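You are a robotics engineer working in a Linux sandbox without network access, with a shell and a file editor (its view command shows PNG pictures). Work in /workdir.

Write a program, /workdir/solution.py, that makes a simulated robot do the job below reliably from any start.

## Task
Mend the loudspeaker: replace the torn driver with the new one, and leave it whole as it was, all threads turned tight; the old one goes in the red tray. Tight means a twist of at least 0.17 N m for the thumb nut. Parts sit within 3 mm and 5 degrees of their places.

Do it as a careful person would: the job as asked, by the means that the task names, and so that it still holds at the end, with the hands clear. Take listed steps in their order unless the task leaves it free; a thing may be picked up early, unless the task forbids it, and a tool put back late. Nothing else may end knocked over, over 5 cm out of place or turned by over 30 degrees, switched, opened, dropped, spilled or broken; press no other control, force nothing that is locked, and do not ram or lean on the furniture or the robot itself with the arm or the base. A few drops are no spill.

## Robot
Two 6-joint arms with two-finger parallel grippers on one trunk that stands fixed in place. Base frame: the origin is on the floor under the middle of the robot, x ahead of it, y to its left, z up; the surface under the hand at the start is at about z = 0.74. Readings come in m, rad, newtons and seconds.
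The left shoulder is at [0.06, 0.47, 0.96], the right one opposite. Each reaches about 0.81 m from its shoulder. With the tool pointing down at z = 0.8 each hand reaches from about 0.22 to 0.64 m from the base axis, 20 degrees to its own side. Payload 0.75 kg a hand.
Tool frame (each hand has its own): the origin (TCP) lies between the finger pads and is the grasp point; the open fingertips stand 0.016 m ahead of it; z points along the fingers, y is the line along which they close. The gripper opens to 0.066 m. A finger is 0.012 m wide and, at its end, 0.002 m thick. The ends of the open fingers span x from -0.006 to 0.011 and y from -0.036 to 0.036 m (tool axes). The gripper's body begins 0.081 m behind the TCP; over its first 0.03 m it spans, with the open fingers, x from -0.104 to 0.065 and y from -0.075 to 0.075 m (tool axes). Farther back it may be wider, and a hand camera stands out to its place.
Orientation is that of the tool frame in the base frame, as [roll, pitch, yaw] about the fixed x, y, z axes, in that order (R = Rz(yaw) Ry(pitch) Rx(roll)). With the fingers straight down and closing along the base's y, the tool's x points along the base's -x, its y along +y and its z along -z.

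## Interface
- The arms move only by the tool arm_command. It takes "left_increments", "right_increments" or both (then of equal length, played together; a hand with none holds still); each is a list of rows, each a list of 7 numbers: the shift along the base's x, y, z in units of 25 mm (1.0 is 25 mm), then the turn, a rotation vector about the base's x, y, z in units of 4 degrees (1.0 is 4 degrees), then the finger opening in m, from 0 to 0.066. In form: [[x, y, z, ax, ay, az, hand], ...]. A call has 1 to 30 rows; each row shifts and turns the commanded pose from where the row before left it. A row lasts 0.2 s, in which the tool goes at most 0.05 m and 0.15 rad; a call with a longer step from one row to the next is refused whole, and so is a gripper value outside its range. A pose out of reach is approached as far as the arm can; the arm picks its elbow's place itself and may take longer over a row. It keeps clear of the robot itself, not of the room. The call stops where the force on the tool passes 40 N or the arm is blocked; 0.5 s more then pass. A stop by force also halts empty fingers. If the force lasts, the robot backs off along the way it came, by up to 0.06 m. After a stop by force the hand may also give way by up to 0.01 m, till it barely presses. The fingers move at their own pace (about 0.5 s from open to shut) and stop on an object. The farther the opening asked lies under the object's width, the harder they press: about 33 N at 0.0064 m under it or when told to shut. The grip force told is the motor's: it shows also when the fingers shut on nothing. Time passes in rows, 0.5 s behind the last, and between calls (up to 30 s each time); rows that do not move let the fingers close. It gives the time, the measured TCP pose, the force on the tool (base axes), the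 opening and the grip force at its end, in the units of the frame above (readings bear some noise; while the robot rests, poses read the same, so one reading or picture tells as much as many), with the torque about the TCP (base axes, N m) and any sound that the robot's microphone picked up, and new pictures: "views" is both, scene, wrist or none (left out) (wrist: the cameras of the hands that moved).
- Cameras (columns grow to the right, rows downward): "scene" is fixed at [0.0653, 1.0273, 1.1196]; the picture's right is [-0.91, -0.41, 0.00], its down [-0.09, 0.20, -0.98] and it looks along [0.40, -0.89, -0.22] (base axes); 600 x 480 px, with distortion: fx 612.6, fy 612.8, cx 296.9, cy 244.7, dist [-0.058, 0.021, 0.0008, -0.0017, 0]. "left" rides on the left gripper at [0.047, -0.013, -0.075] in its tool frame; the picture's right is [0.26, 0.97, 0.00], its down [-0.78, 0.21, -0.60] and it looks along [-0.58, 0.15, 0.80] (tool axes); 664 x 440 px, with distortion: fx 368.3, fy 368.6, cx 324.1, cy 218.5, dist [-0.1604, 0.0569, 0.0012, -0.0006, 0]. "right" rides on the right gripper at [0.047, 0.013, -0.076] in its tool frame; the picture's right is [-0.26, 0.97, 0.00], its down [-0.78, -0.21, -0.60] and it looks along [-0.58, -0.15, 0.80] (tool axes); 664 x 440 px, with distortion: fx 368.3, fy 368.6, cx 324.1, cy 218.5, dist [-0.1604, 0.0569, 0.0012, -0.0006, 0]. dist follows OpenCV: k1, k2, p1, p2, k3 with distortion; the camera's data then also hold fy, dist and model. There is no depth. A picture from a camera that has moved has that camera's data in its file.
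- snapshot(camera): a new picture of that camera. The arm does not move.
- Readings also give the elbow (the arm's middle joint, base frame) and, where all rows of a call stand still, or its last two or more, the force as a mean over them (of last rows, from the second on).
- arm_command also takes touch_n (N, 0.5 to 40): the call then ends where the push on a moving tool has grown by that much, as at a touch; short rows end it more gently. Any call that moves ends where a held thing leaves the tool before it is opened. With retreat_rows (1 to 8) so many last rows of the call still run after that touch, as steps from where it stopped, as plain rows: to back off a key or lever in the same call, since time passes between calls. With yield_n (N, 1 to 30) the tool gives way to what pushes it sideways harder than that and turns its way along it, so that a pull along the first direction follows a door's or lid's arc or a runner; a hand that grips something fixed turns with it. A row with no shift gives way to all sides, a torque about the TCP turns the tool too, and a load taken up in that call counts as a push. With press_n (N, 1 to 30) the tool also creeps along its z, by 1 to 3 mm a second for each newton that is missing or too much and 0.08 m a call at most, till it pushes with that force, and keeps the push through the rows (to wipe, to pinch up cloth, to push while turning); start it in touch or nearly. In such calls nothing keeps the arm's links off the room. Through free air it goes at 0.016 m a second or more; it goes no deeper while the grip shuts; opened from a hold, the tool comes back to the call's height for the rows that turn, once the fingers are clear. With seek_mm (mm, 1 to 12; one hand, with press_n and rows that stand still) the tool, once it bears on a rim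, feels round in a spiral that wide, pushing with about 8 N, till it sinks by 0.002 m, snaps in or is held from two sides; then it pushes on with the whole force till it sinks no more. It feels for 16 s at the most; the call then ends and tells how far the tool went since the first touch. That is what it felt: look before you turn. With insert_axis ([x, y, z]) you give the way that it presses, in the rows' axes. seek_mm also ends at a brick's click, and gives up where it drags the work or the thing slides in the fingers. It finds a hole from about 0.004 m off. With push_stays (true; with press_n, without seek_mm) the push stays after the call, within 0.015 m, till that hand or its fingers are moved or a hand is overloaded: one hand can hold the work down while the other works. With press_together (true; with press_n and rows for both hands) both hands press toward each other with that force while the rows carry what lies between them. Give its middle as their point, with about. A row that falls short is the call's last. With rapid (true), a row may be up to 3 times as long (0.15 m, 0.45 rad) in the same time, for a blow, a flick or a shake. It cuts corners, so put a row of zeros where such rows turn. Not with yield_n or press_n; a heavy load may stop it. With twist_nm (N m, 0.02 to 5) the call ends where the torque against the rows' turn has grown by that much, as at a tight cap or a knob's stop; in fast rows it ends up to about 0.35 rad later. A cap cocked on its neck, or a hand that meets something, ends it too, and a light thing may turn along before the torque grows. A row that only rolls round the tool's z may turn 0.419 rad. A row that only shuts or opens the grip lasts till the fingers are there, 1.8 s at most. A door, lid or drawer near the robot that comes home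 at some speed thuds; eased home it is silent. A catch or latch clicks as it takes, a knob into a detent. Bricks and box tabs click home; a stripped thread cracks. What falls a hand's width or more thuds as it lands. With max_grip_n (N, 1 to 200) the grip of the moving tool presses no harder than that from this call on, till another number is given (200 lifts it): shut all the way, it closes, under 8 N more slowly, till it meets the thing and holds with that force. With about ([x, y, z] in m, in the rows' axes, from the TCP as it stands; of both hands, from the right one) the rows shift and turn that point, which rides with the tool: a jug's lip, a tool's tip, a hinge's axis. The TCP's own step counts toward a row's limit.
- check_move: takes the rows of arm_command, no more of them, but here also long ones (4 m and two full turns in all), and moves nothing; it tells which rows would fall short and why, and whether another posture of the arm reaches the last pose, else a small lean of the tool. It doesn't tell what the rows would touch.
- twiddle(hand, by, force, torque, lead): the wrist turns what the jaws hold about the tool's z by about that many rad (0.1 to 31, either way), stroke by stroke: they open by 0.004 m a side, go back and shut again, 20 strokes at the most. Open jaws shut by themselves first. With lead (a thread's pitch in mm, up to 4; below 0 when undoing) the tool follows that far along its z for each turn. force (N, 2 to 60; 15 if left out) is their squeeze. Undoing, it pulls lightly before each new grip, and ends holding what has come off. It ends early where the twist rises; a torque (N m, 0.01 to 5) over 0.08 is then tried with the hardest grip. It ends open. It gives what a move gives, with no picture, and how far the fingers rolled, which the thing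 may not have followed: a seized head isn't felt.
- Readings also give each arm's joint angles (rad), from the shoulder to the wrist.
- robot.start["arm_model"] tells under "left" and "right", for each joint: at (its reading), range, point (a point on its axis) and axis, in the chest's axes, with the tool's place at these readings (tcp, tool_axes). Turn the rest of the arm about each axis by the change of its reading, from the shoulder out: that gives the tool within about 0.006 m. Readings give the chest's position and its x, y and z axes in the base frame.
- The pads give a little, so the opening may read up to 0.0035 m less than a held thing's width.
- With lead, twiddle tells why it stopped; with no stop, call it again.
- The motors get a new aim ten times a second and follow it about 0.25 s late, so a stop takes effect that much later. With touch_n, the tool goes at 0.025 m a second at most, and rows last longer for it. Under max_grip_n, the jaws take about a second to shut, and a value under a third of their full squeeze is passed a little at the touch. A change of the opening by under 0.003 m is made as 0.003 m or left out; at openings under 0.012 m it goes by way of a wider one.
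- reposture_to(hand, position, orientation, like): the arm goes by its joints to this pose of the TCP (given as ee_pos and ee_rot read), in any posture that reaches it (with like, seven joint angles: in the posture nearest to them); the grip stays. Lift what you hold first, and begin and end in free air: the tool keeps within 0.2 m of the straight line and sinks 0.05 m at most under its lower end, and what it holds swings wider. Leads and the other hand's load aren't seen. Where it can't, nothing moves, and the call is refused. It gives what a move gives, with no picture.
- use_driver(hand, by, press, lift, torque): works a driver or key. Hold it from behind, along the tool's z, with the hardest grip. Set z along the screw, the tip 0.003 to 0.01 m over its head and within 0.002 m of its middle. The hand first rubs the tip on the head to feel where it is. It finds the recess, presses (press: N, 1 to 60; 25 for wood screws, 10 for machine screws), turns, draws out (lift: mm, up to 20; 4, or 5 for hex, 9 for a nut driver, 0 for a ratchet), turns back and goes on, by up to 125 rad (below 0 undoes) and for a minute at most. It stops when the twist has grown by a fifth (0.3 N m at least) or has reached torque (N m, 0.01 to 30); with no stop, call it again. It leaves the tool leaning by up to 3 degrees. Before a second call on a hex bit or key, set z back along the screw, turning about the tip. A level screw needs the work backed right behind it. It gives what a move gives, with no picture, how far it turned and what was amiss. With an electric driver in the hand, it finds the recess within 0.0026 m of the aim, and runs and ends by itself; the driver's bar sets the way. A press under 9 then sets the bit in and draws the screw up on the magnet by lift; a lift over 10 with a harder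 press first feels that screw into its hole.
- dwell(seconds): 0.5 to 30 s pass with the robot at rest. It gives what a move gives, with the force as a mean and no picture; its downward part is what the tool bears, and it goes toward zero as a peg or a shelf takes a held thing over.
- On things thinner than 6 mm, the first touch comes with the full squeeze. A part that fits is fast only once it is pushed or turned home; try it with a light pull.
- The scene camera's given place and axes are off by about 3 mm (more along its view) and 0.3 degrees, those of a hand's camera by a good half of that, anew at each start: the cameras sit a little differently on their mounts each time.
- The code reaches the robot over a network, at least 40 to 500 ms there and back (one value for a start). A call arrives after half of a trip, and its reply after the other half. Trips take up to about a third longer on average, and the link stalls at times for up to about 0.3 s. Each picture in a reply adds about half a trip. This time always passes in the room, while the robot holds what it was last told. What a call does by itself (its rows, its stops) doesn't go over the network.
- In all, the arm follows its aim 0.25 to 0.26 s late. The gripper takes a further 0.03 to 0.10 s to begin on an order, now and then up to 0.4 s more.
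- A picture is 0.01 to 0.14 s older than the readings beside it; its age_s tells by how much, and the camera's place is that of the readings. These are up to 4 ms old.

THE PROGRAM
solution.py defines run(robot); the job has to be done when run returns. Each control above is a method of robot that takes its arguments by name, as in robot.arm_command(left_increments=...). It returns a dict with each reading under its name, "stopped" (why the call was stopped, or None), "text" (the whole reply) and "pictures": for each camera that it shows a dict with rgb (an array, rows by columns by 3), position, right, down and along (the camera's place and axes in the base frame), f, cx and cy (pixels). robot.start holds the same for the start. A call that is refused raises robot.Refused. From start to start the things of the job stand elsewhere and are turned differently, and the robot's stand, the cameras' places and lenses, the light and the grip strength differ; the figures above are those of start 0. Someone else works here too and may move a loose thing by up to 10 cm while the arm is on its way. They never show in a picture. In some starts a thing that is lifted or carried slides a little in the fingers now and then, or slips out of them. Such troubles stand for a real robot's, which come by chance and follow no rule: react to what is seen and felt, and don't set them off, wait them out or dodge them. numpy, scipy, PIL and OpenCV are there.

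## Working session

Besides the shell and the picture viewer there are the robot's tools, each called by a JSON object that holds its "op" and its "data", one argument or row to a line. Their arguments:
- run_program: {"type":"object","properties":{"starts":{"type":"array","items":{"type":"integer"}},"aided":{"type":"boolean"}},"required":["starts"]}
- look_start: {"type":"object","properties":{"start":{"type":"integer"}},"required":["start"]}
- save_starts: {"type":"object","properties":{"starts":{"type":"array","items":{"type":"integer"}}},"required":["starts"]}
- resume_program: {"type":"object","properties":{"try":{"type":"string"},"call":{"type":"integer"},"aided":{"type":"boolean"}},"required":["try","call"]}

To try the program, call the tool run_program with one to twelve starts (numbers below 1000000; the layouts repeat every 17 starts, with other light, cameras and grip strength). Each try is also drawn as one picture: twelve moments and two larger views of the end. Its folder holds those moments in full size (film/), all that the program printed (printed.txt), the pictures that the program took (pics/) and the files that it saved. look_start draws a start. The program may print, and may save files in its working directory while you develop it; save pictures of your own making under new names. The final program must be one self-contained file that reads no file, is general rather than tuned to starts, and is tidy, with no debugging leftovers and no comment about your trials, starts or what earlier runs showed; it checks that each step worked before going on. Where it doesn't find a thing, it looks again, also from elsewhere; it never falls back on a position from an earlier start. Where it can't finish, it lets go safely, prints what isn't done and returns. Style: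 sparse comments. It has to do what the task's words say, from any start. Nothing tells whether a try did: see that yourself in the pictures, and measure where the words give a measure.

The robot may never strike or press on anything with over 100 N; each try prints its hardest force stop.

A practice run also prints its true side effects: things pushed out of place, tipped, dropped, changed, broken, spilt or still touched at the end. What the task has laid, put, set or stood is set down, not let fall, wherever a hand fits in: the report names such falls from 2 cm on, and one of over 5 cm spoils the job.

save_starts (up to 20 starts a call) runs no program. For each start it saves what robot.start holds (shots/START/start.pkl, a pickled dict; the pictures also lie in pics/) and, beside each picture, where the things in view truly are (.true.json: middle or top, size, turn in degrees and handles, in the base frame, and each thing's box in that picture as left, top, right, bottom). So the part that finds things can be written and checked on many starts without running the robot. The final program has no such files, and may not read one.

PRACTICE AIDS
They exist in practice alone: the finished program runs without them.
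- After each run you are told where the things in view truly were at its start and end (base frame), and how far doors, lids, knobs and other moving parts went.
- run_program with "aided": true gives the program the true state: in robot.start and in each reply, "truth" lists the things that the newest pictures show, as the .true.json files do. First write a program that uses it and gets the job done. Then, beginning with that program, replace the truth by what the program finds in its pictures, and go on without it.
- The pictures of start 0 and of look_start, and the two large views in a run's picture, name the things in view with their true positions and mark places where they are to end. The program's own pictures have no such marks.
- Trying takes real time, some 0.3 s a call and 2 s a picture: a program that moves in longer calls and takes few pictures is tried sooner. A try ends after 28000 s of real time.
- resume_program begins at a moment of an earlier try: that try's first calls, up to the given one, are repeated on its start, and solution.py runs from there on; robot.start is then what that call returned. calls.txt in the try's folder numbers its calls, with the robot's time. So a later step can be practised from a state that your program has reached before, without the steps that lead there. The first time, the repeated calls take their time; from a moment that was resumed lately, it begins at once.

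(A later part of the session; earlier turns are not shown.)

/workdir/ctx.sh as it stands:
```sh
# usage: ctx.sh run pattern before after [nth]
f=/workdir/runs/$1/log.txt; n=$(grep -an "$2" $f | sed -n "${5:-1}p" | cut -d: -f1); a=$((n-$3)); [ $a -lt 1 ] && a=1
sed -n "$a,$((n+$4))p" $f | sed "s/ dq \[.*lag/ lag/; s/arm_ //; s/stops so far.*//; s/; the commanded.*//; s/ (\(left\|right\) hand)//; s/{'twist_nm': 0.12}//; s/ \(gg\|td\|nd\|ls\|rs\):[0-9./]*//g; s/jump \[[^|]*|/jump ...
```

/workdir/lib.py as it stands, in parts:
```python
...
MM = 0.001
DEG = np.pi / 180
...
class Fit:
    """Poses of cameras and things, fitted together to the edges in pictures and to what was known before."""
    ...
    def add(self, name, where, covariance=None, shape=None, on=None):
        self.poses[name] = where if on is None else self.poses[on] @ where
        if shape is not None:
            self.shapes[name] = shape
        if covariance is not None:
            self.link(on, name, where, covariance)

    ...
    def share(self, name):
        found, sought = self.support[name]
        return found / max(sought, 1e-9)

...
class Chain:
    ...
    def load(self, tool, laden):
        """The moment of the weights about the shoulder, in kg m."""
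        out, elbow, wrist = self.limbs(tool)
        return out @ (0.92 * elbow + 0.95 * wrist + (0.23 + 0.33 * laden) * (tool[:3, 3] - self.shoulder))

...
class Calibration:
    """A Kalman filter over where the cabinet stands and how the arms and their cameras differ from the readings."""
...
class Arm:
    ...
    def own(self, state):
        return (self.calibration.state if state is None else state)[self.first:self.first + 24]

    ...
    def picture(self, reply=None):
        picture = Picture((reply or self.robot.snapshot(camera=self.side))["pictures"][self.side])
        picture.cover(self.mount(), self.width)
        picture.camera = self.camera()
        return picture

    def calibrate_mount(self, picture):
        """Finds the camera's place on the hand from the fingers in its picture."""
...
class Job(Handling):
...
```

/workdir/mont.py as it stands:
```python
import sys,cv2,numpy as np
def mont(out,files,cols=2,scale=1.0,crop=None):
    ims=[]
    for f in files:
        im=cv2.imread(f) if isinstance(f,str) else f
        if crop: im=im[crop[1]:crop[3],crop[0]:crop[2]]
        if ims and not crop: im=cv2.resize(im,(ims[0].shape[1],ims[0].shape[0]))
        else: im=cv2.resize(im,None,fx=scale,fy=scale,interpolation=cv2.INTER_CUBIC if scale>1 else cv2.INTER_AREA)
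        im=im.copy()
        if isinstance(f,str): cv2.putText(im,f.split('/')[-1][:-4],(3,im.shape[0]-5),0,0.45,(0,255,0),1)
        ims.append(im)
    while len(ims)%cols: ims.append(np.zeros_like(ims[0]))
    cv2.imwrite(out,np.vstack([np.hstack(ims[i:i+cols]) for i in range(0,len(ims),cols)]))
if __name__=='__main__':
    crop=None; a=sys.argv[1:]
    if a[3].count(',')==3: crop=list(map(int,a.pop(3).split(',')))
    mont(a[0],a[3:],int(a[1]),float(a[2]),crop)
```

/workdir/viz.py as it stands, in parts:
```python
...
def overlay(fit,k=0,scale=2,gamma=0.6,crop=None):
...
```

```bash
cd /workdir && W=200 sh ctx.sh 043_start40 "Trying again" 22 16 1
```

```text
===== 10 put_on guard
--- grasp guard right cost 28 lean 18 rel -0 heading 46 gap 20.0 slack 260 load 0.58 0.2s
 #338 t756 repo l n1 d[0 0 0] r0 -> [ 273.2 396.2 1021.4] F[ 1.6 -1.1 0.7] T[0.04, 0.1, 0.0] w27.1 g0
 #339 t762 r n24 d[ 169.5 -107.3 -88.2] r35 -> [ 428.5 -512.1 929.2] F[-2.3 1.1 0.3] T[-0.02, 0.08, 0.07] w46.7 g0
 miss [-0.7 -0.7 0.2] [ 0.1 -0.1 0.1] lag [ -6. -4. -12. 7. -2. -11.] slack 224 load 0.48
 look #340 r 2.5s cab 0.83/2 jump [ 0.00 -0.00 -0.00]
 #341 t765 r n6 d[ -3.1 2.2 -135.6] r1 -> [ 430. -511. 799.6] F[-0.5 0.2 0.8] T[0.02, 0.09, 0.06] w46.7 g0
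 miss [-1.9 1.1 -2.1] [0.3 0.1 0.2] lag [ -6. 0. 5. 17. -7. -19.] slack 259 load 0.56
 look #342 r 2.4s cab 0.00/0 jump [ 0.00 -0.00 0.00]
 #343 t767 r n1 d[-3. 2.3 0. ] r1 -> [ 428.1 -509.2 798.4] F[-0.2 -0.2 1. ] T[-0.08, -0.07, -0.01] w46.7 g0
 corr [ 0.3 0.1 0.4 -1.6 1.2 0. ] > [-0.1 -0.3 0. 0.6 -0.4 1.3] cmd [-0. -0. 0. 0. 19. -5.] got [ 0. 3. 2. 7. 6. -10.] lag [ -6. -2. 2. 9. 6. -14.]
 sink from [ 0.5 -0.4 -35. ]
 #344 t769 r n5 d[ 12.9 -4.2 -22.7] r2 -> [ 437.3 -511.7 775.5] F[-1. -0.1 2.2] T[0.05, 0.11, 0.0] w43.0 g1
 miss [-5. 1.4 -3.5] [-0.1 0.7 0.2] lag [-3. 0. -5. 1. -5. -1.] slack 255 load 0.58
 #345 t770 r n1 d[-5.9 2.5 -4. ] r2 -> [ 437.2 -511.9 775.1] F[ 0.4 -0.4 9.2] T[0.03, 0.05, -0.04] w42.6 g0
 corr [-0.1 0.7 0.2 -4.9 1.3 -4. ] > [-0.3 -0.1 0.8 -4.7 1.3 -3.5] cmd [ 0. 10. -0. -12. 22. 8.] got [ -0. 5. -9. -14. 14. 26.] lag [ -3. 5. 5. 3. 3. -20.]
 sink False [ -8.3 2.8 -11.5]
 #346 t771 r n1 d[ -8.1 2.1 -10.9] r3 -> [ 437.3 -511.8 774.9] F[ 0.3 0.5 23.4] T[0.25, 0.29, -0.13] w42.6 g0
 corr [ -0.3 -0.1 0.8 -8.6 1.9 -11.5] > [ -0.6 -0.3 0.5 -8.6 1.7 -11.2] cmd [ -0. 29. 0. -12. 12. -17.] got [-3. 4. -5. 3. 10. -8.] lag [ -0. 31. 10. -11. 5. -29.]
 #347 t772 r n1 d[-7.5 3.1 -9.8] r2 -> [ 437.5 -511.9 774.7] F[ 0. -1. 37.6] T[0.39, 0.5, -0.08] w42.3 g0
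 corr [ -0.6 -0.3 0.5 -8.6 1.7 -11.2] > [ -0.8 -0.8 0. -8.8 1.7 -11. ] cmd [ 6. 26. 0. -19. 9. -0.] got [-2. 5. -9. -6. 15. -1.] lag [ 8. 52. 19. -24. -1. -29.]
 #348 t774 r n1 d[-5.6 1.6 -4.6] r1 -> [ 437.3 -511.8 775. ] F[-1.4 0.5 3.3] T[0.03, -0.02, -0.03] w42.8 g0 
PRINT Trying again, as the right arm fell short: stopped in row 1: the force on the tool passed its limit at 48 N (the readings are from after the stop)
 #349 t775 r n3 d[ 4.6 -2.6 5. ] r1 -> [ 439.3 -513.3 776.3] F[-0.9 0.4 -1. ] T[-0.07, -0.04, -0.02] w42.8 g0 
 #350 t779 r n13 d[ -0.2 -4.5 158.8] r2 -> [ 441.1 -517.5 930.5] F[ 0.6 0.9 -1.7] T[0.01, -0.08, -0.02] w42.8 g0 
 miss [-2.9 0.4 -3.9] [ 0.2 0.6 -0.8] lag [ 1. -24. -2. -1. -3. 14.] slack 212 load 0.51
 look #351 r 2.1s cab 0.87/4 jump [ 0.00 0.00 0.00] 
 #352 t781 repo r n1 d[0 0 0] r0 -> [ 441. -518. 930.8] F[ 2.6 -0.7 -0.2] T[0.04, -0.02, -0.02] w42.8 g0 
 #353 t787 r n24 d[-73.3 26.2 6.7] r56 -> [ 368.5 -492.3 939.8] F[ 3.2 -0.7 -1.1] T[0.03, -0.09, -0.01] w65.8 g0 
 miss [0.7 0.8 0.1] [-0. 0.1 0. ] lag [ 5. -18. -6. -4. 6. 6.] slack 241 load 0.41
 look #354 r 2.5s cab 0.00/0 jump [ 0.00 -0.00 -0.00] 
RECOVER guard table [-0.26 -0.24 -134.45 | 439.64 -510.75 739.67]
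--- grasp guard right cost 28 lean 18 rel -0 heading 46 gap 20.0 slack 259 load 0.58 0.1s
 #355 t796 r n24 d[ 65.4 -22.7 -12.5] r55 -> [ 430.2 -513.6 929.4] F[-3. 0.2 0.7] T[-0.02, 0.1, 0.02] w46.7 g0 
```

```bash
cd /workdir && python3 mont.py v/m.png 2 0.75 runs/043_start40/ov/0340.jpg runs/043_start40/ov/0342.jpg runs/043_start40/ov/0351.jpg runs/043_start40/ov/0354.jpg; sed -n '/===== 10/,/===== 11/p' runs/043_start40/log.txt | grep -n "look\|TRUTH\|RECOVER\|Trying\|grasp" | cut -c1-170 | head -30; grep -n "def guard_shape" -A22 src/b_shapes.py
```

```text
2:--- grasp guard right cost 28 lean 18 rel -0 heading 46 gap 20.0 slack 260 load 0.58 0.2s
6:  look #340 r 2.5s cab 0.83/2 jump [-0.00 -0.00 -0.00 |   0.00  -0.00  -0.00] gg:0.85/200
9:  look #342 r 2.4s cab 0.00/0 jump [-0.00  0.00 -0.00 |   0.00  -0.00   0.00] gg:0.74/1148
23:PRINT Trying again, as the right arm fell short: stopped in row 1 (right hand): the force on the tool passed its limit at 48 N (the readings are from after the stop); 
27:  look #351 r 2.1s cab 0.87/4 jump [ 0.00 -0.00  0.00 |   0.00   0.00   0.00] 
31:  look #354 r 2.5s cab 0.00/0 jump [ 0.00  0.00 -0.00 |   0.00  -0.00  -0.00] 
36:RECOVER guard table [-0.26 -0.24 -134.45 | 439.64 -510.75 739.67]
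37:     TRUTH speaker guard [0.431, -0.514, 0.749] -45.0 0
38:--- grasp guard right cost 28 lean 18 rel -0 heading 46 gap 20.0 slack 259 load 0.58 0.1s
41:  look #356 r 3.0s cab 0.87/3 jump [-0.00 -0.00  0.00 |  -0.00   0.00  -0.00] gg:0.85/217
44:  look #358 r 2.7s cab 0.00/0 jump [ 0.00  0.00  0.00 |  -0.00   0.00  -0.00] gg:0.73/1184
54:PRINT Trying again, as the right arm fell short: stopped in row 1 (right hand): the force on the tool passed its limit at 43 N (the readings are from after the stop); 
58:  look #365 r 2.6s cab 0.87/4 jump [ 0.00  0.00 -0.00 |   0.00   0.00   0.00] 
62:  look #368 r 3.0s cab 0.00/0 jump [ 0.00  0.00 -0.00 |   0.00   0.00  -0.00] 
67:RECOVER guard table [-0.19 -0.07 -134.51 | 441.67 -511.00 739.83]
68:     TRUTH speaker guard [0.433, -0.515, 0.749] -45.0 0
69:--- grasp guard right cost 28 lean 18 rel -0 heading 45 gap 20.0 slack 257 load 0.59 0.1s
72:  look #370 r 2.5s cab 0.85/3 jump [-0.00  0.00 -0.00 |   0.00   0.00  -0.00] gg:0.85/229
75:  look #372 r 3.1s cab 0.00/0 jump [ 0.00  0.00 -0.00 |   0.00   0.00  -0.00] gg:0.73/1190
87:  look #379 r 2.4s cab 0.72/4 jump [ 0.00 -0.00 -0.00 |   0.00  -0.00   0.00] gg:0.69/1403 
93:  look #383 r 2.9s cab 0.82/65 jump [ 0.01  0.02 -0.05 |  -0.25   0.55   0.18] rn:0.76/28 ls:0.67/35 rs:0.75/36 gg:0.70/1401 nd:0.74/480 
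99:  look #386 r 2.8s cab 0.83/58 jump [ 0.02  0.03 -0.04 |   0.10   0.14   0.84] rn:0.75/43 ls:0.72/42 rs:0.73/35 gg:0.69/1401 nd:0.74/420 
111:  look #392 r 3.3s cab 0.82/127 jump [-0.03 -0.09  0.06 |   0.13   0.29  -0.25] rn:0.76/63 ls:0.72/37 rs:0.71/32 gg:0.68/1377 nd:0.73/417 
122:  look #399 r 2.9s cab 0.73/151 jump [ 0.01 -0.07  0.10 |   0.34  -0.12  -0.09] rn:0.72/22 rs:0.46/15 gg:0.72/1132 nd:0.75/446
123:     TRUTH speaker guard [0.469, -0.04, 0.885] -98.0 0
124:     TRUTH loudspeaker cabinet [0.47, -0.04, 0.816] -98.0 0
170:def guard_shape():
171-    """Origin in the middle of the ring's underside, the ears along y."""
172-    s = Shape(80)
173-    s.tube(0, 0, 50, 56, 0.5, 5)
174-    s.box(-11, 11, 53, 77.3, 0.5, 5, hole=(0, STUD_Y, 4))
175-    s.box(-11, 11, -77.3, -53, 0.5, 5, hole=(0, -STUD_Y, 4))
176-    s.merge()
177-    for x, half in (-28, 41), (0, 50), (28, 41):
178-        s.box(x - 1.5, x + 1.5, -half, half, 1, 4.5)
179-    s.box(-6, 6, -15, 15, 4, 17.6, weight=0)
180-    s.rectangle(-6, 6, -15, 15, 17.6)
181-    return s
182-
183-
184-def sleeve_shape():
185-    s = Shape(25)
186-    s.tube(0, 0, 3.5, 7.55, 0, 22)
187-    return s
188-
189-
190-def nut_shape():
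191-    s = Shape(20)
192-    s.tube(0, 0, 3.3, 12.4, 13.5, 14, ends=(False, True))
```

View /workdir/v/m.png

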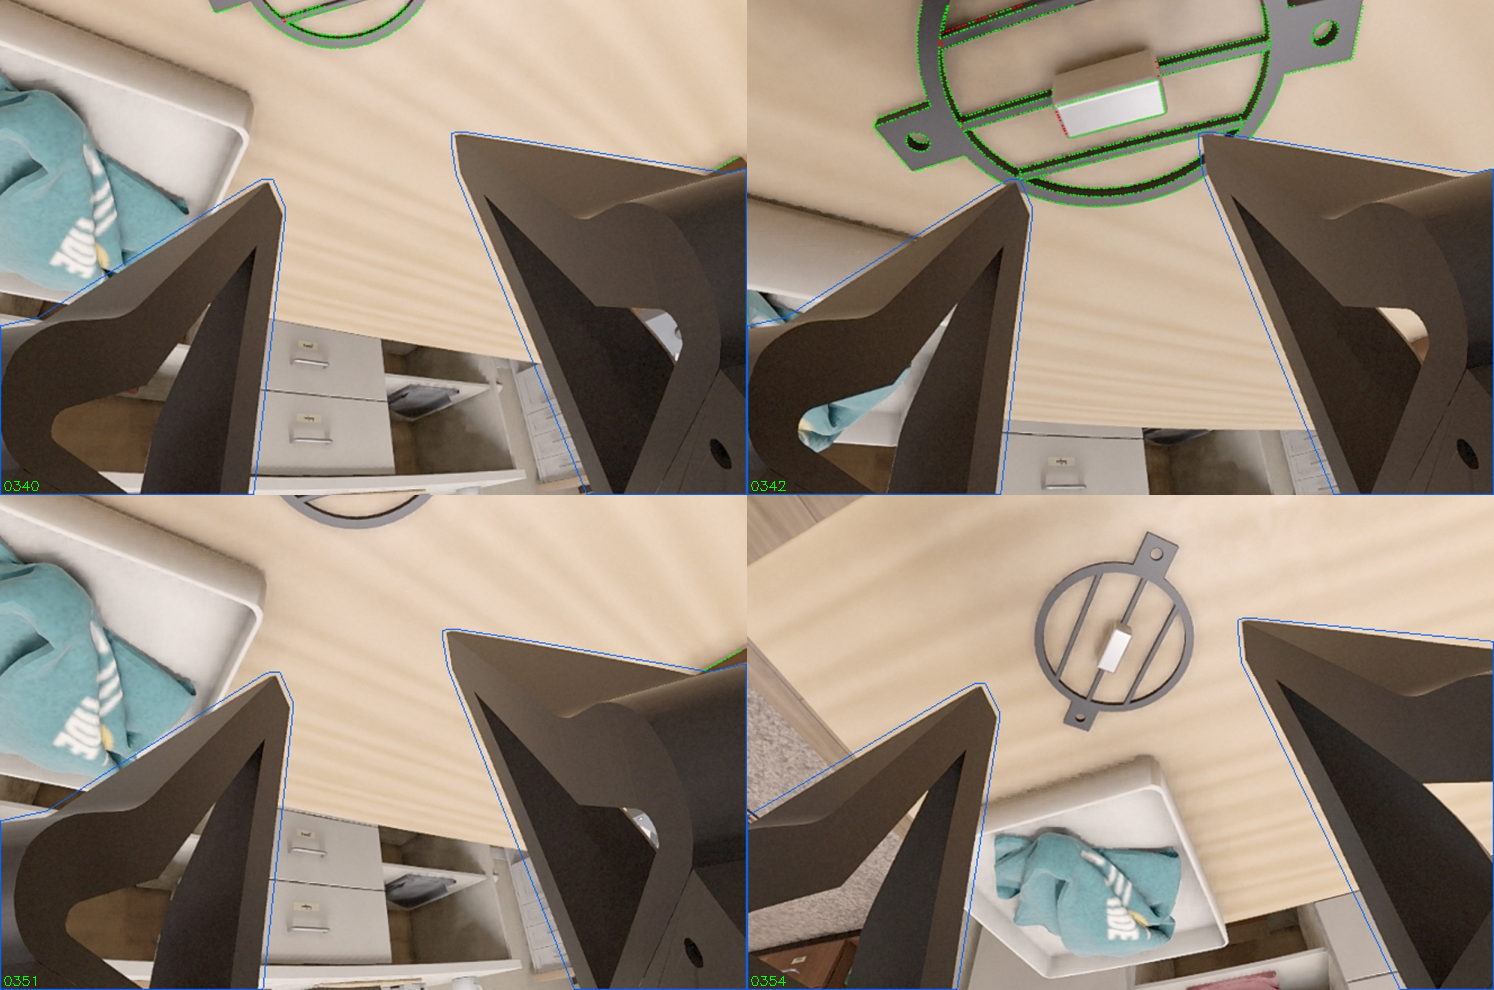

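```bash
cd /workdir && for s in 26:1 26:2 41:1 45:1; do echo "#### $s"; W=170 sh ctx.sh 043_start${s%:*} "Trying again" 7 1 ${s#*:}; done; grep -A3 "RECOVER" runs/043_start{26,41,45}/log.txt | grep "RECOVER\|TRUTH" | cut -c1-150; grep -c "held thing left" runs/0{34,35,36,37,38,39,40,41}_*/log.txt | grep -v ":0"
```

```text
#### 26:1
 spin -0.12 -> -0.08 miss [4.6 0.2 0.9] lean 1.6 slack 17 swing 1.04 cab [1.7 2.5 0.1]
 #88 t191 r n1 d[4. 4.3 0.5] r2 -> [461.7 -46.5 908.8] F[1.3 1.5 0.5] T[-0.09, 0.09, 0.01] w36.0 g0
 corr [ 0.2 -1.4 0. 4.6 0.3 0.9] > [ 0.1 0.2 -0. -1.2 -0. -0.4] cmd [ 0. -0. 0. -0. -29. 0.] got [ -0. 0. -4. 2. -22. -1.] lag [ -0. -17. -14. -2. -3. 3.]
 #89 t198 r n26 d[-1.4 -0.8 -0.3] r0 -> [462.1 -47.3 908.3] F[ 2.9 1.6 -0.1] T[-0.02, 0.05, -0.05] w36.0 g0
 look #90 r 3.6s cab 0.85/120 jump [ 0.45 -0.20 0.45] rn:0.66/163 turns 0.43
 spin -0.08 -> 0.43 miss [-0.4 -0.3 0.6] lean 3.1 slack 17 swing 1.04 cab [ 0.4 -0.3 0.6]
 #91 t201 r n26 d[ 0.5 -0.7 0.7] r0 -> [462.4 -47.5 910.8] F[-2.8 -2.2 -0.8] T[0.05, 0.03, 0.0] w21.2 g0 stopped in row 7: the held thing left the tool
PRINT Trying again, as the right arm fell short: stopped in row 7: the held thing left the tool
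 #92 t202 r n3 d[2.9 0.5 9.9] r1 -> [463.3 -47.8 911.1] F[-0.7 -0.8 -1.2] T[0.04, 0.02, 0.01] w36.8 g0
#### 26:2
 corr [-0. 0.6 -0.1 -1.2 1. -2.3] > [-0.4 0.5 -0.1 -0.4 0.3 -2. ] cmd [-0. 35. 0. 5. 11. 0.] got [-1. -3. 7. 6. -3. -1.] lag [ 1. -1. -17. 2. 10. -2.]
 #521 t870 r n26 d[ 1.7 -0. 6.9] r1 -> [465.9 -60.8 906.9] F[-0.3 0.4 -0.8] T[0.06, -0.03, 0.01] w35.6 g0
 look #522 r 2.3s cab 0.62/432 jump [ -0.38 -1.23 -0.27] ln:0.77/45 rn:0.67/168 turns 0.80
 spin 1.33 -> 0.80 miss [-1.7 -0.1 0.6] lean 2.5 slack 21 swing 1.04 cab [-0.4 -1. -0.5]
 #523 t872 r n1 d[-1.1 -1.1 -0.1] r0 -> [465. -61.9 908.4] F[-2.1 -2.5 -1. ] T[0.02, -0.07, 0.01] w35.6 g0
 corr [-0.4 0.5 -0. -1.7 -0.1 0.6] > [-0.3 0. -0.3 -0.1 0. -1. ] cmd [ 0. -0. 0. -0. 8. 0.] got [ 0. -1. -4. -1. 12. -4.] lag [ -1. -19. -9. 1. 1. -3.]
 #524 t874 r n13 d[-0.1 0.3 -0.1] r0 -> [465.9 -62.1 911.7] F[ 0. -0.6 0.8] T[-0.03, 0.07, 0.0] w21.6 g0 stopped in row 6: the held thing left the tool
PRINT Trying again, as the right arm fell short: stopped in row 6: the held thing left the tool
 #525 t875 r n3 d[2.9 0.5 9.6] r1 -> [466.8 -60.8 914.3] F[-1.2 -1.2 -1. ] T[0.08, -0.01, 0.0] w37.6 g0
#### 41:1
 corr [-0.2 0.1 -0.2 -0.4 -1.8 -4. ] > [ 0.1 0. 0.1 -1. -0.8 0.1] cmd [ 0. 13. 0. -14. -0. 17.] got [ 0. 15. -4. -11. -0. 15.] lag [ 7. -2. -15. -9. 2. 7.]
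 #231 t470 r n1 d[-0.8 -0.9 -3. ] r0 -> [ 401.8 -267.6 803.9] F[-0.8 -0.7 0.7] T[-0.06, 0.0, -0.08] w31.9 g0
 #232 t471 r n1 d[-0.6 -4.5 -1.9] r2 -> [ 399. -269.1 800.8] F[-1.5 -1.4 -0.3] T[0.03, -0.01, 0.06] w31.9 g0
 corr [ 0.5 0.3 -0.2 -3.3 -0.4 -2. ] > [-0.2 -0.8 0.2 0.1 -0.6 1.2] cmd [-14. -0. 0. 28. -0. -22.] got [ -5. 4. -1. 29. -0. -23.] lag [ -3. -3. -15. 6. 6. -4.]
 sink True [ 0.1 -0.8 0.1]
 #233 t472 r n3 d[-0.4 1.4 2.7] r1 -> [ 399. -269.4 800.8] F[-0.7 -0.9 0.1] T[0.01, -0.03, 0.05] w20.3 g33
 #234 t474 r n11 d[ -1.1 0.1 178.3] r1 -> [ 400.2 -268.9 874.5] F[-0.1 -0.1 -2.4] T[0.07, -0.04, 0.04] w0.0 g26 stopped in row 5: the held thing left the tool
PRINT Trying again, as the right arm fell short: stopped in row 5: the held thing left the tool
 #235 t476 r n3 d[1.6 0.3 3.4] r1 -> [ 400.8 -268.5 875. ] F[ 1. 1.2 -0.3] T[-0.06, 0.08, -0.07] w32.0 g0
#### 45:1
 #363 t712 r n1 d[ 0.6 2. -2. ] r1 -> [ 365.2 -115.6 867.8] F[-1. -1.5 0.1] T[-0.03, 0.01, 0.04] w37.0 g0
 corr [ 0. -0.4 -0.3 0.9 0.9 -2. ] > [ 0. -0.7 -0.3 1.7 0.1 0.7] cmd [ 2. 4. 0. 0. -11. 9.] got [ 2. 5. 2. 0. -2. 2.] lag [ 7. -5. -9. -2. -8. 9.]
 sink True [ 0.9 1.1 -0.5]
 #364 t714 r n1 d[ 0.9 1.1 -0. ] r1 -> [ 366.1 -114. 867. ] F[ 0.2 -1. 0.1] T[-0.09, 0.05, -0.01] w37.0 g0
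 corr [ 0. -0.7 -0.3 1.4 0.1 -0.5] > [ 0. -0.3 0.1 -0.4 -0.3 0.3] cmd [-0. -0. 0. 0. -7. 6.] got [ 1. 2. -1. -0. -8. 8.] lag [ 6. -8. -7. -2. -7. 6.]
 #365 t716 r n3 d[ 1.8 -1.8 4.5] r0 -> [ 366.6 -113.5 866.9] F[0.8 0.9 0.2] T[0.01, -0.03, -0.01] w23.3 g33
 #366 t717 r n5 d[ 1.1 0.3 68. ] r1 -> [ 368. -113.2 924.4] F[ 0.7 0.4 -2.2] T[0.1, -0.07, -0.02] w0.0 g26 stopped in row 5: the held thing left the tool
PRINT Trying again, as the right arm fell short: stopped in row 5: the held thing left the tool
 #367 t719 r n3 d[2.9 1.1 7.2] r1 -> [ 369. -112.6 924.5] F[ 0.7 0.9 -0.5] T[0.03, -0.01, 0.0] w37.0 g0
runs/043_start26/log.txt:RECOVER right nut studs [-0.12  0.06 -6.87 | 465.26 -57.18 880.78]
runs/043_start26/log.txt-     TRUTH thumb nut [0.427, 0.086, 0.857] 138.0 0
runs/043_start26/log.txt-     TRUTH thumb nut [0.465, -0.055, 0.888] -174.0 0
runs/043_start26/log.txt-     TRUTH loudspeaker cabinet [0.472, 0.012, 0.816] -96.0 0
runs/043_start26/log.txt:RECOVER right nut studs [-0.17  0.18 -7.05 | 468.01 -67.41 882.91]
runs/043_start26/log.txt-     TRUTH thumb nut [0.432, 0.077, 0.857] 138.0 0
runs/043_start26/log.txt-     TRUTH thumb nut [0.467, -0.064, 0.889] -101.0 0
runs/043_start26/log.txt-     TRUTH loudspeaker cabinet [0.475, 0.003, 0.816] -97.0 0
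runs/043_start41/log.txt:RECOVER new driver table [ 0.13 -0.09 -66.26 | 400.97 -268.66 788.63]
runs/043_start41/log.txt-     TRUTH new driver [0.402, -0.269, 0.774] 23.0 0
runs/043_start41/log.txt-     TRUTH torn driver [0.359, 0.308, 0.779] -45.0 0
runs/043_start41/log.txt-     TRUTH loudspeaker cabinet [0.414, 0.002, 0.816] -92.0 0
runs/043_start45/log.txt:RECOVER right nut baffle [ 0.17 -0.20 -0.32 | 368.32 -114.55 849.99]
runs/043_start45/log.txt-     TRUTH thumb nut [0.364, 0.022, 0.857] 118.0 0
runs/043_start45/log.txt-     TRUTH thumb nut [0.366, -0.116, 0.857] 118.0 0
runs/043_start45/log.txt-     TRUTH loudspeaker cabinet [0.416, -0.046, 0.816] -91.0 0
runs/034_start1/log.txt:4
runs/034_start10/log.txt:1
runs/034_start13/log.txt:2
runs/034_start15/log.txt:4
runs/034_start16/log.txt:2
runs/034_start3/log.txt:8
runs/034_start4/log.txt:1
runs/034_start6/log.txt:7
runs/034_start8/log.txt:3
runs/035_start3/log.txt:3
runs/035_start8/log.txt:3
runs/036_start3/log.txt:1
runs/037_start15/log.txt:2
runs/038_start6/log.txt:2
runs/040_start24/log.txt:6
runs/041_start26/log.txt:10
runs/041_start30/log.txt:2
runs/041_start35/log.txt:6grep: runs/039_*/log.txt: No such file or directory
```

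```bash
cd /workdir && python3 mont.py v/m.png 2 0.75 runs/043_start30/ov/0053.jpg runs/043_start30/ov/0061.jpg runs/043_start30/ov/0064.jpg runs/043_start30/ov/0066.jpg
```

```text
(no output)
```

View /workdir/v/m.png

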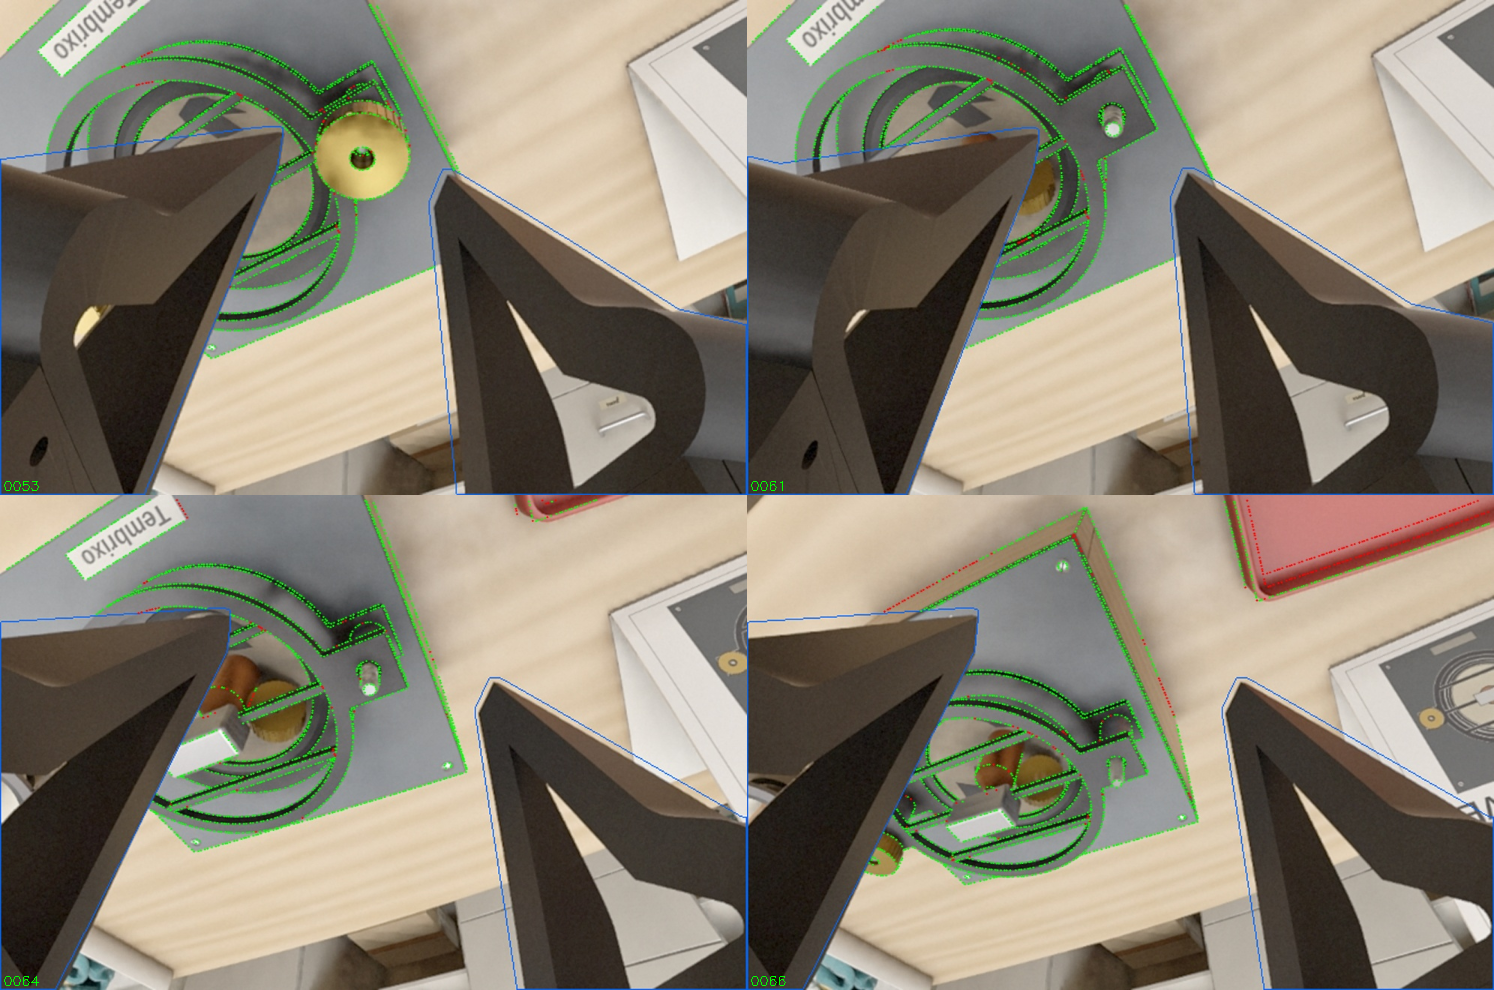

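```bash
cd /workdir && grep "TRUTH thumb" runs/043_start30/log.txt | tail -2; python3 mont.py v/m.png 2 0.75 runs/043_start26/ov/0090.jpg runs/043_start26/ov/0522.jpg;  sed -n '/===== 1 /,/===== 2/p' runs/043_start26/log.txt | grep " spin \|Trying" | cut -c1-120;  sed -n '/===== 11 /,/===== 12/p' runs/043_start26/log.txt | grep " spin \|Trying" | cut -c1-120; sed -n 120,168p src/b_shapes.py; sed -n 190,243p src/b_shapes.py
```

```text
     TRUTH thumb nut [0.437, 0.026, 0.857] -43.0 62
     TRUTH thumb nut [0.411, -0.057, 0.888] -98.0 0
    spin -0.12 -> -0.08 miss [4.6 0.2 0.9] lean 1.6 slack 17 swing 1.04 cab [1.7 2.5 0.1]
    spin -0.08 -> 0.43 miss [-0.4 -0.3  0.6] lean 3.1 slack 17 swing 1.04 cab [ 0.4 -0.3  0.6]
PRINT Trying again, as the right arm fell short: stopped in row 7 (right hand): the held thing left the tool; the comman
    spin 0.58 -> 1.04 miss [ 2.3 -1.2 -5.4] lean 3.3 slack 18 swing 1.04 cab [1.3 1.8 0.2]
    spin 1.04 -> 1.48 miss [ 1.4 -1.6  0.2] lean 3.6 slack 19 swing 1.04 cab [ 1.1 -0.1  0.6]
    spin 1.48 -> 1.99 miss [ 1.  -1.7 -0.1] lean 4.1 slack 19 swing 1.04 cab [ 1.2 -0.3  0.8]
    spin 1.99 -> 2.70 miss [ 0.7 -1.2 -1.6] lean 4.4 slack 19 swing 1.04 cab [ 0.9 -0.1  0.6]
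    spin 2.70 -> 3.28 miss [ 2.4 -2.1 -0.6] lean 4.4 slack 19 swing 1.04 cab [0.9 0.7 0.9]
    spin 3.28 -> 3.74 miss [ 1.8 -1.8  1.2] lean 5.1 slack 19 swing 0.99 cab [1.4 0.2 0.9]
    spin 3.74 -> 4.31 miss [ 1.2 -0.5 -2.3] lean 5.6 slack 19 swing 0.99 cab [ 0.5 -0.2  0.5]
    spin 4.31 -> 4.89 miss [ 3.2 -0.4  1. ] lean 5.4 slack 20 swing 0.99 cab [0.5 0.7 0.3]
    spin 4.89 -> 5.30 miss [ 2.8 -2.   0.7] lean 6.2 slack 20 swing 0.80 cab [1.3 0.9 1. ]
    spin 5.30 -> 5.66 miss [ 0.4 -1.5 -1.4] lean 7.0 slack 20 swing 0.80 cab [ 0.4 -0.7  0.6]
    spin 5.66 -> 5.82 miss [ 0.8  0.4 -2. ] lean 6.9 slack 20 swing 0.80 cab [-0.1 -0.8  0.2]
    spin 5.82 -> 5.91 miss [ 1.4  0.3 -3.2] lean 6.9 slack 20 swing 0.80 cab [0.3 0.5 0. ]
    spin 5.91 -> 6.06 miss [ 0.1  0.9 -1. ] lean 7.2 slack 21 swing 0.80 cab [ 0.2 -0.3 -0. ]
    spin 5.96 -> 5.43 miss [-3.9 -0.9 -0.6] lean 6.1 slack 19 swing 1.04 cab [ 0.3 -3.5 -0.9]
    spin 5.43 -> 4.74 miss [-0.5 -0.4  0.2] lean 4.9 slack 20 swing 1.04 cab [-0.6 -1.  -0.8]
    spin 4.74 -> 4.28 miss [-1.8 -0.4 -1.2] lean 4.9 slack 20 swing 1.04 cab [-0.2 -0.9 -0.6]
    spin 4.28 -> 3.61 miss [-2.1  0.5 -0.1] lean 4.4 slack 20 swing 1.04 cab [-0.8 -1.2 -0.8]
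    spin 3.61 -> 3.02 miss [-2.5  0.9  0.8] lean 4.2 slack 21 swing 1.04 cab [-0.5 -1.  -0.5]
    spin 3.02 -> 2.46 miss [-2.   1.6 -0.1] lean 3.7 slack 20 swing 1.04 cab [-0.4 -0.6 -0.7]
    spin 2.46 -> 1.96 miss [-2.6 -0.  -0.7] lean 3.2 slack 20 swing 1.04 cab [-0.7 -1.2 -0.7]
    spin 1.96 -> 1.33 miss [-2.4  0.9  1. ] lean 2.6 slack 20 swing 1.04 cab [-0.8 -0.9 -0.9]
    spin 1.33 -> 0.80 miss [-1.7 -0.1  0.6] lean 2.5 slack 21 swing 1.04 cab [-0.4 -1.  -0.5]
PRINT Trying again, as the right arm fell short: stopped in row 6 (right hand): the held thing left the tool; the comman
    spin 0.76 -> 0.48 miss [-1.7 -1.2  1.7] lean 2.1 slack 22 swing 1.04 cab [ 0.7 -2.5 -0.3]
        """About how far the nearest of the points is from the solids."""
        x, y, z = points[np.linalg.norm(points[:, :2], axis=1) < self.size + 0.02].T
        least = 0.02
        for base, z0, z1, hole in self.solids:
            if len(base) == 3:
                away = np.hypot(x - base[0], y - base[1]) - base[2]
            else:
                away = np.max([base[0] - x, x - base[1], base[2] - y, y - base[3]], axis=0)
            if hole is not None:
                away = np.maximum(away, hole[2] - np.hypot(x - hole[0], y - hole[1]))
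            least = np.max([away, z0 - z, z - z1], axis=0).min(initial=least)
        return least


STUD_Y, STUD_TOP = 67, 43.5
CABINET_HEIGHT, CABINET_HALF = 110, 85 * MM
DRIVER_FOOT = 48


def cabinet_shape():
    """Origin in the middle of the baffle, the studs along y, the label toward -x."""
    s = Shape(130)
    s.box(-85, 85, -85, 85, -CABINET_HEIGHT, 0, hole=(0, 0, 47), weight=0)
    s.rectangle(-85, 85, -85, 85, 0)
    s.rectangle(-85, 85, -85, 85, -8.5, 0.3)
    s.rectangle(-85, 85, -85, 85, -CABINET_HEIGHT, 0.3)
    s.rectangle(-78.8, -67.5, -25.5, 25.5, 0.4)
    for a in -1, 1:
        s.tube(0, a * STUD_Y, 0, 3, 0, 42.5, ends=(True, False))
        s.circle(0, a * STUD_Y, 43.8, 2)
        for b in -1, 1:
            s.circle(77 * a, 77 * b, 0.3, 1.8)
            s.line((85 * a, 85 * b, 0), (85 * a, 85 * b, -CABINET_HEIGHT), 0.5)
    return s


def driver_shape():
    """Origin in the middle of the flange's underside, the ears along y."""
    s = Shape(80)
    s.tube(0, 0, 38, 56, 0.5, 4)
    s.box(-11, 11, 50, 77.3, 0.5, 4, hole=(0, STUD_Y, 4))
    s.box(-11, 11, -77.3, -50, 0.5, 4, hole=(0, -STUD_Y, 4))
    s.merge()
    s.circle(0, 0, 4.2, 45)
    s.tube(0, 0, 0, 10.1, -16, 12, ends=(False, True))
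    s.tube(0, 0, 0, 6, 12, 17, weight=0)
    s.circle(0, 0, 20.5, 3)
    return s

def nut_shape():
    s = Shape(20)
    s.tube(0, 0, 3.3, 12.4, 13.5, 14, ends=(False, True))
    s.tube(0, 0, 3.3, 12.8, 4.7, 13.5, ends=(True, False))
    s.tube(0, 0, 3.3, 7, 0, 4.7, weight=0)
    return s


TRAY_SIZE, TRAY_FLOOR = np.array([200, 170]) * MM, 5 * MM


def tray_shape():
    s = Shape(130)
    for x0, x1, y0, y1 in (-100, 100, -85, -78), (-100, 100, 78, 85), (-100, -93, -85, 85), (93, 100, -85, 85):
        s.box(x0, x1, y0, y1, 0, 28, weight=0)
    s.rectangle(-100, 100, -85, 85, 28)
    s.rectangle(-100, 100, -85, 85, 0)
    s.rectangle(-93, 93, -78, 78, 28, 0.3)
    s.rectangle(-93, 93, -78, 78, 5, 0.5)
    return s


FINGERTIP = 16 * MM
FINGER_HULLS = [
    [(8.3, 0, 16), (8.3, 1.7, 16), (-1, 0, 16), (20.7, 29.5, -46), (20.7, 0, -46), (-30, 7.8, -62), (0, 30, -62)],
    [(26.5, 3.5, -46), (26.5, 23, -46), (27.5, 3.5, -54), (27.5, 23, -54), (15, 3.5, -64), (15, 23, -64)],
]


def fingers_shape(opening):
    """The fingers' outlines, in the tool's frame."""
    s = Shape(60)
    half = opening / MM / 2
    for side in -1, 1:
        s.line((8.5, side * (half + 2.1), 15), (15.9, side * (half + 18.7), -22))
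        s.line((7.8, side * half, 16), (-0.5, side * half, 16), 3.0)
        s.line((-1.7, side * (half + 0.2), 14), (-19.5, side * (half + 5), -34))
    return s


def finger_corners(opening):
    return [(np.array(hull) * MM + Y * opening / 2) * [1, side, 1] for hull in FINGER_HULLS for side in (1, -1)]


def finger_points(opening):
    """For each convex piece of the fingers, points that fill it."""
    return [np.unique(np.linspace(corners[:, None], corners[None], 14).reshape(-1, 3).round(5), axis=0)
            for corners in finger_corners(opening)]


def hand_points(opening):
    body = np.mgrid[-104:66:6.5, -75:76:6, -111:-80:30].reshape(3, -1).T
    camera = np.mgrid[30:66:5, -35:36:5, -68:-67].reshape(3, -1).T
    return np.vstack(finger_points(opening) + [body * MM, camera * MM])
```

View /workdir/v/m.png

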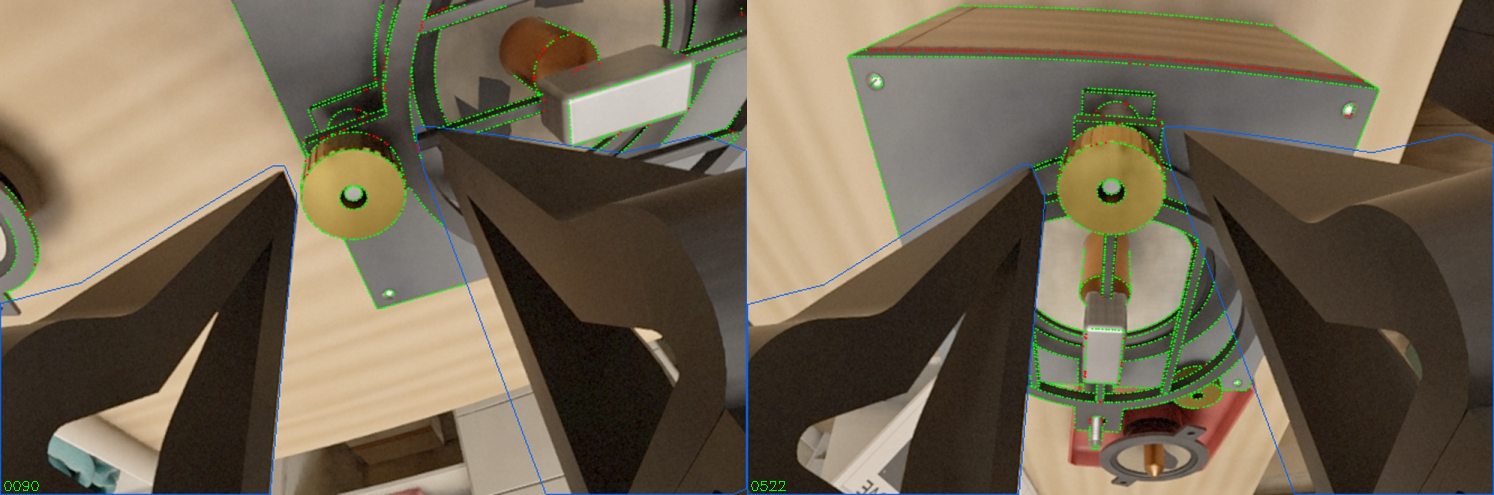

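```bash
cd /workdir && cat > t41.py <<'E'
import sys,glob,pickle,types,os
import lib
from viz import *
def first(d):
    name,k,r=pickle.load(open(d+'/rec.pkl','rb'))
    for p in r['pictures'].values(): p['rgb']=cv2.imdecode(p['rgb'],1)
    return r
if __name__=='__main__':
  seen=set()
  for d in sorted(sum([glob.glob(f'runs/{p}*') for p in sys.argv[1:]],[])):
    n=d.split('start')[1]
    if n in seen or not os.path.exists(d+'/rec.pkl'): continue
    seen.add(n); s=first(d); b=Job(types.SimpleNamespace(start=s)); out=[]
    for a in b.arms:
        fits=[]; old=Fit.solve
        def sv(f,*x): fits.append(f); return old(f,*x)
        Fit.solve=sv; a.calibrate_mount(a.picture(s)); Fit.solve=old
        m=a.own(None)[Calibration.MOUNT]; sd=np.sqrt(np.diag(b.calibration.covariance))[a.first+12:a.first+18]
        out.append('%.2f %s %s'%(fits[0].share('fingers'),(m[:3]/DEG).round(2),(m[3:]/MM).round(1)))
        if n in('26','43'): cv2.imwrite(f'v/mount_{n}_{a.side}.jpg',overlay(fits[0],scale=1.5))
    print(n,*out,sep=' | ')
  print((sd[:3]/DEG).round(2),(sd[3:]/MM).round(2))
E
python3 t41.py 043 041 040 038
```

```text
1 | 0.53 [0. 0. 0.] [0. 0. 0.] | 0.86 [-0.11  0.03 -0.09] [-2.7  1.2 -0.3]
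11 | 0.83 [-0.12  0.12 -0.12] [-1.   2.2 -4.3] | 0.82 [-0.17 -0.01  0.03] [ 1.3 -0.2  0.6]
12 | 0.46 [0. 0. 0.] [0. 0. 0.] | 0.85 [-0.06 -0.16 -0.03] [-1.5  1.5  1.5]
14 | 0.84 [-0.11  0.14 -0.13] [-2.2  2.1  0.1] | 0.89 [-0.14 -0.02  0.09] [ 0.5  1.  -1.7]
15 | 0.86 [-0.14  0.05 -0.01] [-1.2  2.5  0.5] | 0.48 [0. 0. 0.] [0. 0. 0.]
16 | 0.42 [0. 0. 0.] [0. 0. 0.] | 0.84 [0.07 0.19 0.23] [-0.2  1.4  1.3]
2 | 0.37 [0. 0. 0.] [0. 0. 0.] | 0.87 [-0.02 -0.17 -0.02] [-2.1 -0.3  2. ]
3 | 0.82 [ 0.03  0.14 -0.31] [-0.7  2.7  0.1] | 0.88 [ 0.16 -0.02  0.07] [ 0.2  0.7 -3.4]
5 | 0.83 [-0.1   0.08  0.23] [1.8 1.2 0.7] | 0.45 [0. 0. 0.] [0. 0. 0.]
6 | 0.84 [0.1  0.01 0.05] [ 0.   2.1 -0.3] | 0.86 [-0.09 -0.   -0.02] [-1.4  0.2  2.2]
7 | 0.48 [0. 0. 0.] [0. 0. 0.] | 0.88 [ 0.02  0.08 -0.11] [-0.1  0.7 -1. ]
8 | 0.80 [ 0.02  0.15 -0.03] [-1.8  0.2  0.1] | 0.84 [ 0.28 -0.   -0.01] [ 1.1 -0.5 -1.4]
18 | 0.87 [-0.12 -0.18 -0.02] [-1.   0.8 -1. ] | 0.65 [ 0.17 -0.26  0.29] [-2.9 -0.4  3.6]
20 | 0.38 [0. 0. 0.] [0. 0. 0.] | 0.84 [-0.21 -0.17  0.02] [ 2.2  0.5 -0.6]
22 | 0.85 [ 0.03  0.15 -0.3 ] [-1.7  1.7 -1.1] | 0.42 [0. 0. 0.] [0. 0. 0.]
23 | 0.73 [-0.    0.02  0.16] [ 1.   0.9 -0.1] | 0.84 [ 0.24 -0.03 -0.09] [ 0.8 -1.4 -0.8]
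24 | 0.83 [0.25 0.14 0.16] [ 1.2 -0.7 -2.4] | 0.57 [ 0.14 -0.12  0.15] [ 1.   4.8 -4.3]
25 | 0.83 [ 0.02  0.18 -0.15] [-1.1  1.8  0.2] | 0.85 [ 0.   -0.08  0.04] [-3.  -0.3  0.4]
26 | 0.66 [-0.01  0.38  0.03] [1.7 0.1 2.6] | 0.83 [-0.06  0.1   0.16] [-0.4 -0.   4.6]
27 | 0.83 [-0.11  0.11 -0.03] [1.5 0.9 1.7] | 0.74 [-0.08 -0.06 -0.03] [1.7 0.5 2.2]
30 | 0.70 [ 0.18  0.47 -0.1 ] [1.8 0.6 2.7] | 0.70 [ 0.02 -0.43  0.23] [-1.5  0.1  3.3]
31 | 0.88 [0.2  0.04 0.02] [-0.9  0.3 -2.5] | 0.89 [ 0.13 -0.03  0.01] [-1.6  0.4  2.7]
32 | 0.52 [0. 0. 0.] [0. 0. 0.] | 0.43 [0. 0. 0.] [0. 0. 0.]
33 | 0.66 [ 0.03  0.45 -0.18] [2.4 0.1 3.1] | 0.64 [-0.    0.13  0.16] [ 0.7 -1.8 -1.3]
34 | 0.85 [-0.09 -0.01 -0.13] [-3.2  0.5 -0.9] | 0.80 [-0.02 -0.25 -0.16] [1.  0.4 2.7]
35 | 0.50 [0. 0. 0.] [0. 0. 0.] | 0.67 [ 0.09 -0.1   0.12] [-1.6 -0.1  1.7]
36 | 0.86 [-0.05  0.05 -0.03] [ 0.8  3.  -3.7] | 0.48 [0. 0. 0.] [0. 0. 0.]
37 | 0.85 [-0.11  0.04 -0.24] [0.6 0.7 1.6] | 0.84 [-0.13  0.02 -0.09] [-1.2 -0.3  2.5]
38 | 0.83 [-0.22  0.08  0.02] [-1.6  0.4  0.3] | 0.89 [ 0.07  0.09 -0.03] [ 2.2 -1.9 -0.1]
39 | 0.82 [0.15 0.09 0.09] [ 1.3 -0.3 -3.4] | 0.43 [0. 0. 0.] [0. 0. 0.]
40 | 0.87 [-0.08 -0.02  0.12] [1.5 0.6 1.8] | 0.86 [ 0.25 -0.02  0.06] [-1.  -1.1 -1.2]
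41 | 0.86 [-0.15  0.05  0.06] [0.  1.2 0.7] | 0.84 [-0.14 -0.14  0.18] [ 0.7  1.  -0.9]
42 | 0.82 [-0.04  0.22 -0.04] [-0.6  3.1 -5.4] | 0.80 [ 0.18 -0.01 -0.02] [ 0.8 -0.3 -1.7]
43 | 0.39 [0. 0. 0.] [0. 0. 0.] | 0.37 [0. 0. 0.] [0. 0. 0.]
44 | 0.85 [-0.02  0.29  0.02] [-2.   2.  -4.6] | 0.44 [0. 0. 0.] [0. 0. 0.]
45 | 0.86 [-0.22  0.2   0.01] [-3.3 -0.3 -1.8] | 0.39 [0. 0. 0.] [0. 0. 0.]
46 | 0.80 [ 0.   0.2 -0. ] [-0.3  2.1  0.6] | 0.41 [0. 0. 0.] [0. 0. 0.]
[0.25 0.25 0.25] [2. 2. 2.]
```

```bash
cd /workdir && python3 mont.py v/m.png 2 0.8 v/mount_43_left.jpg v/mount_43_right.jpg v/mount_26_left.jpg v/mount_26_right.jpg
```

```text
(no output)
```

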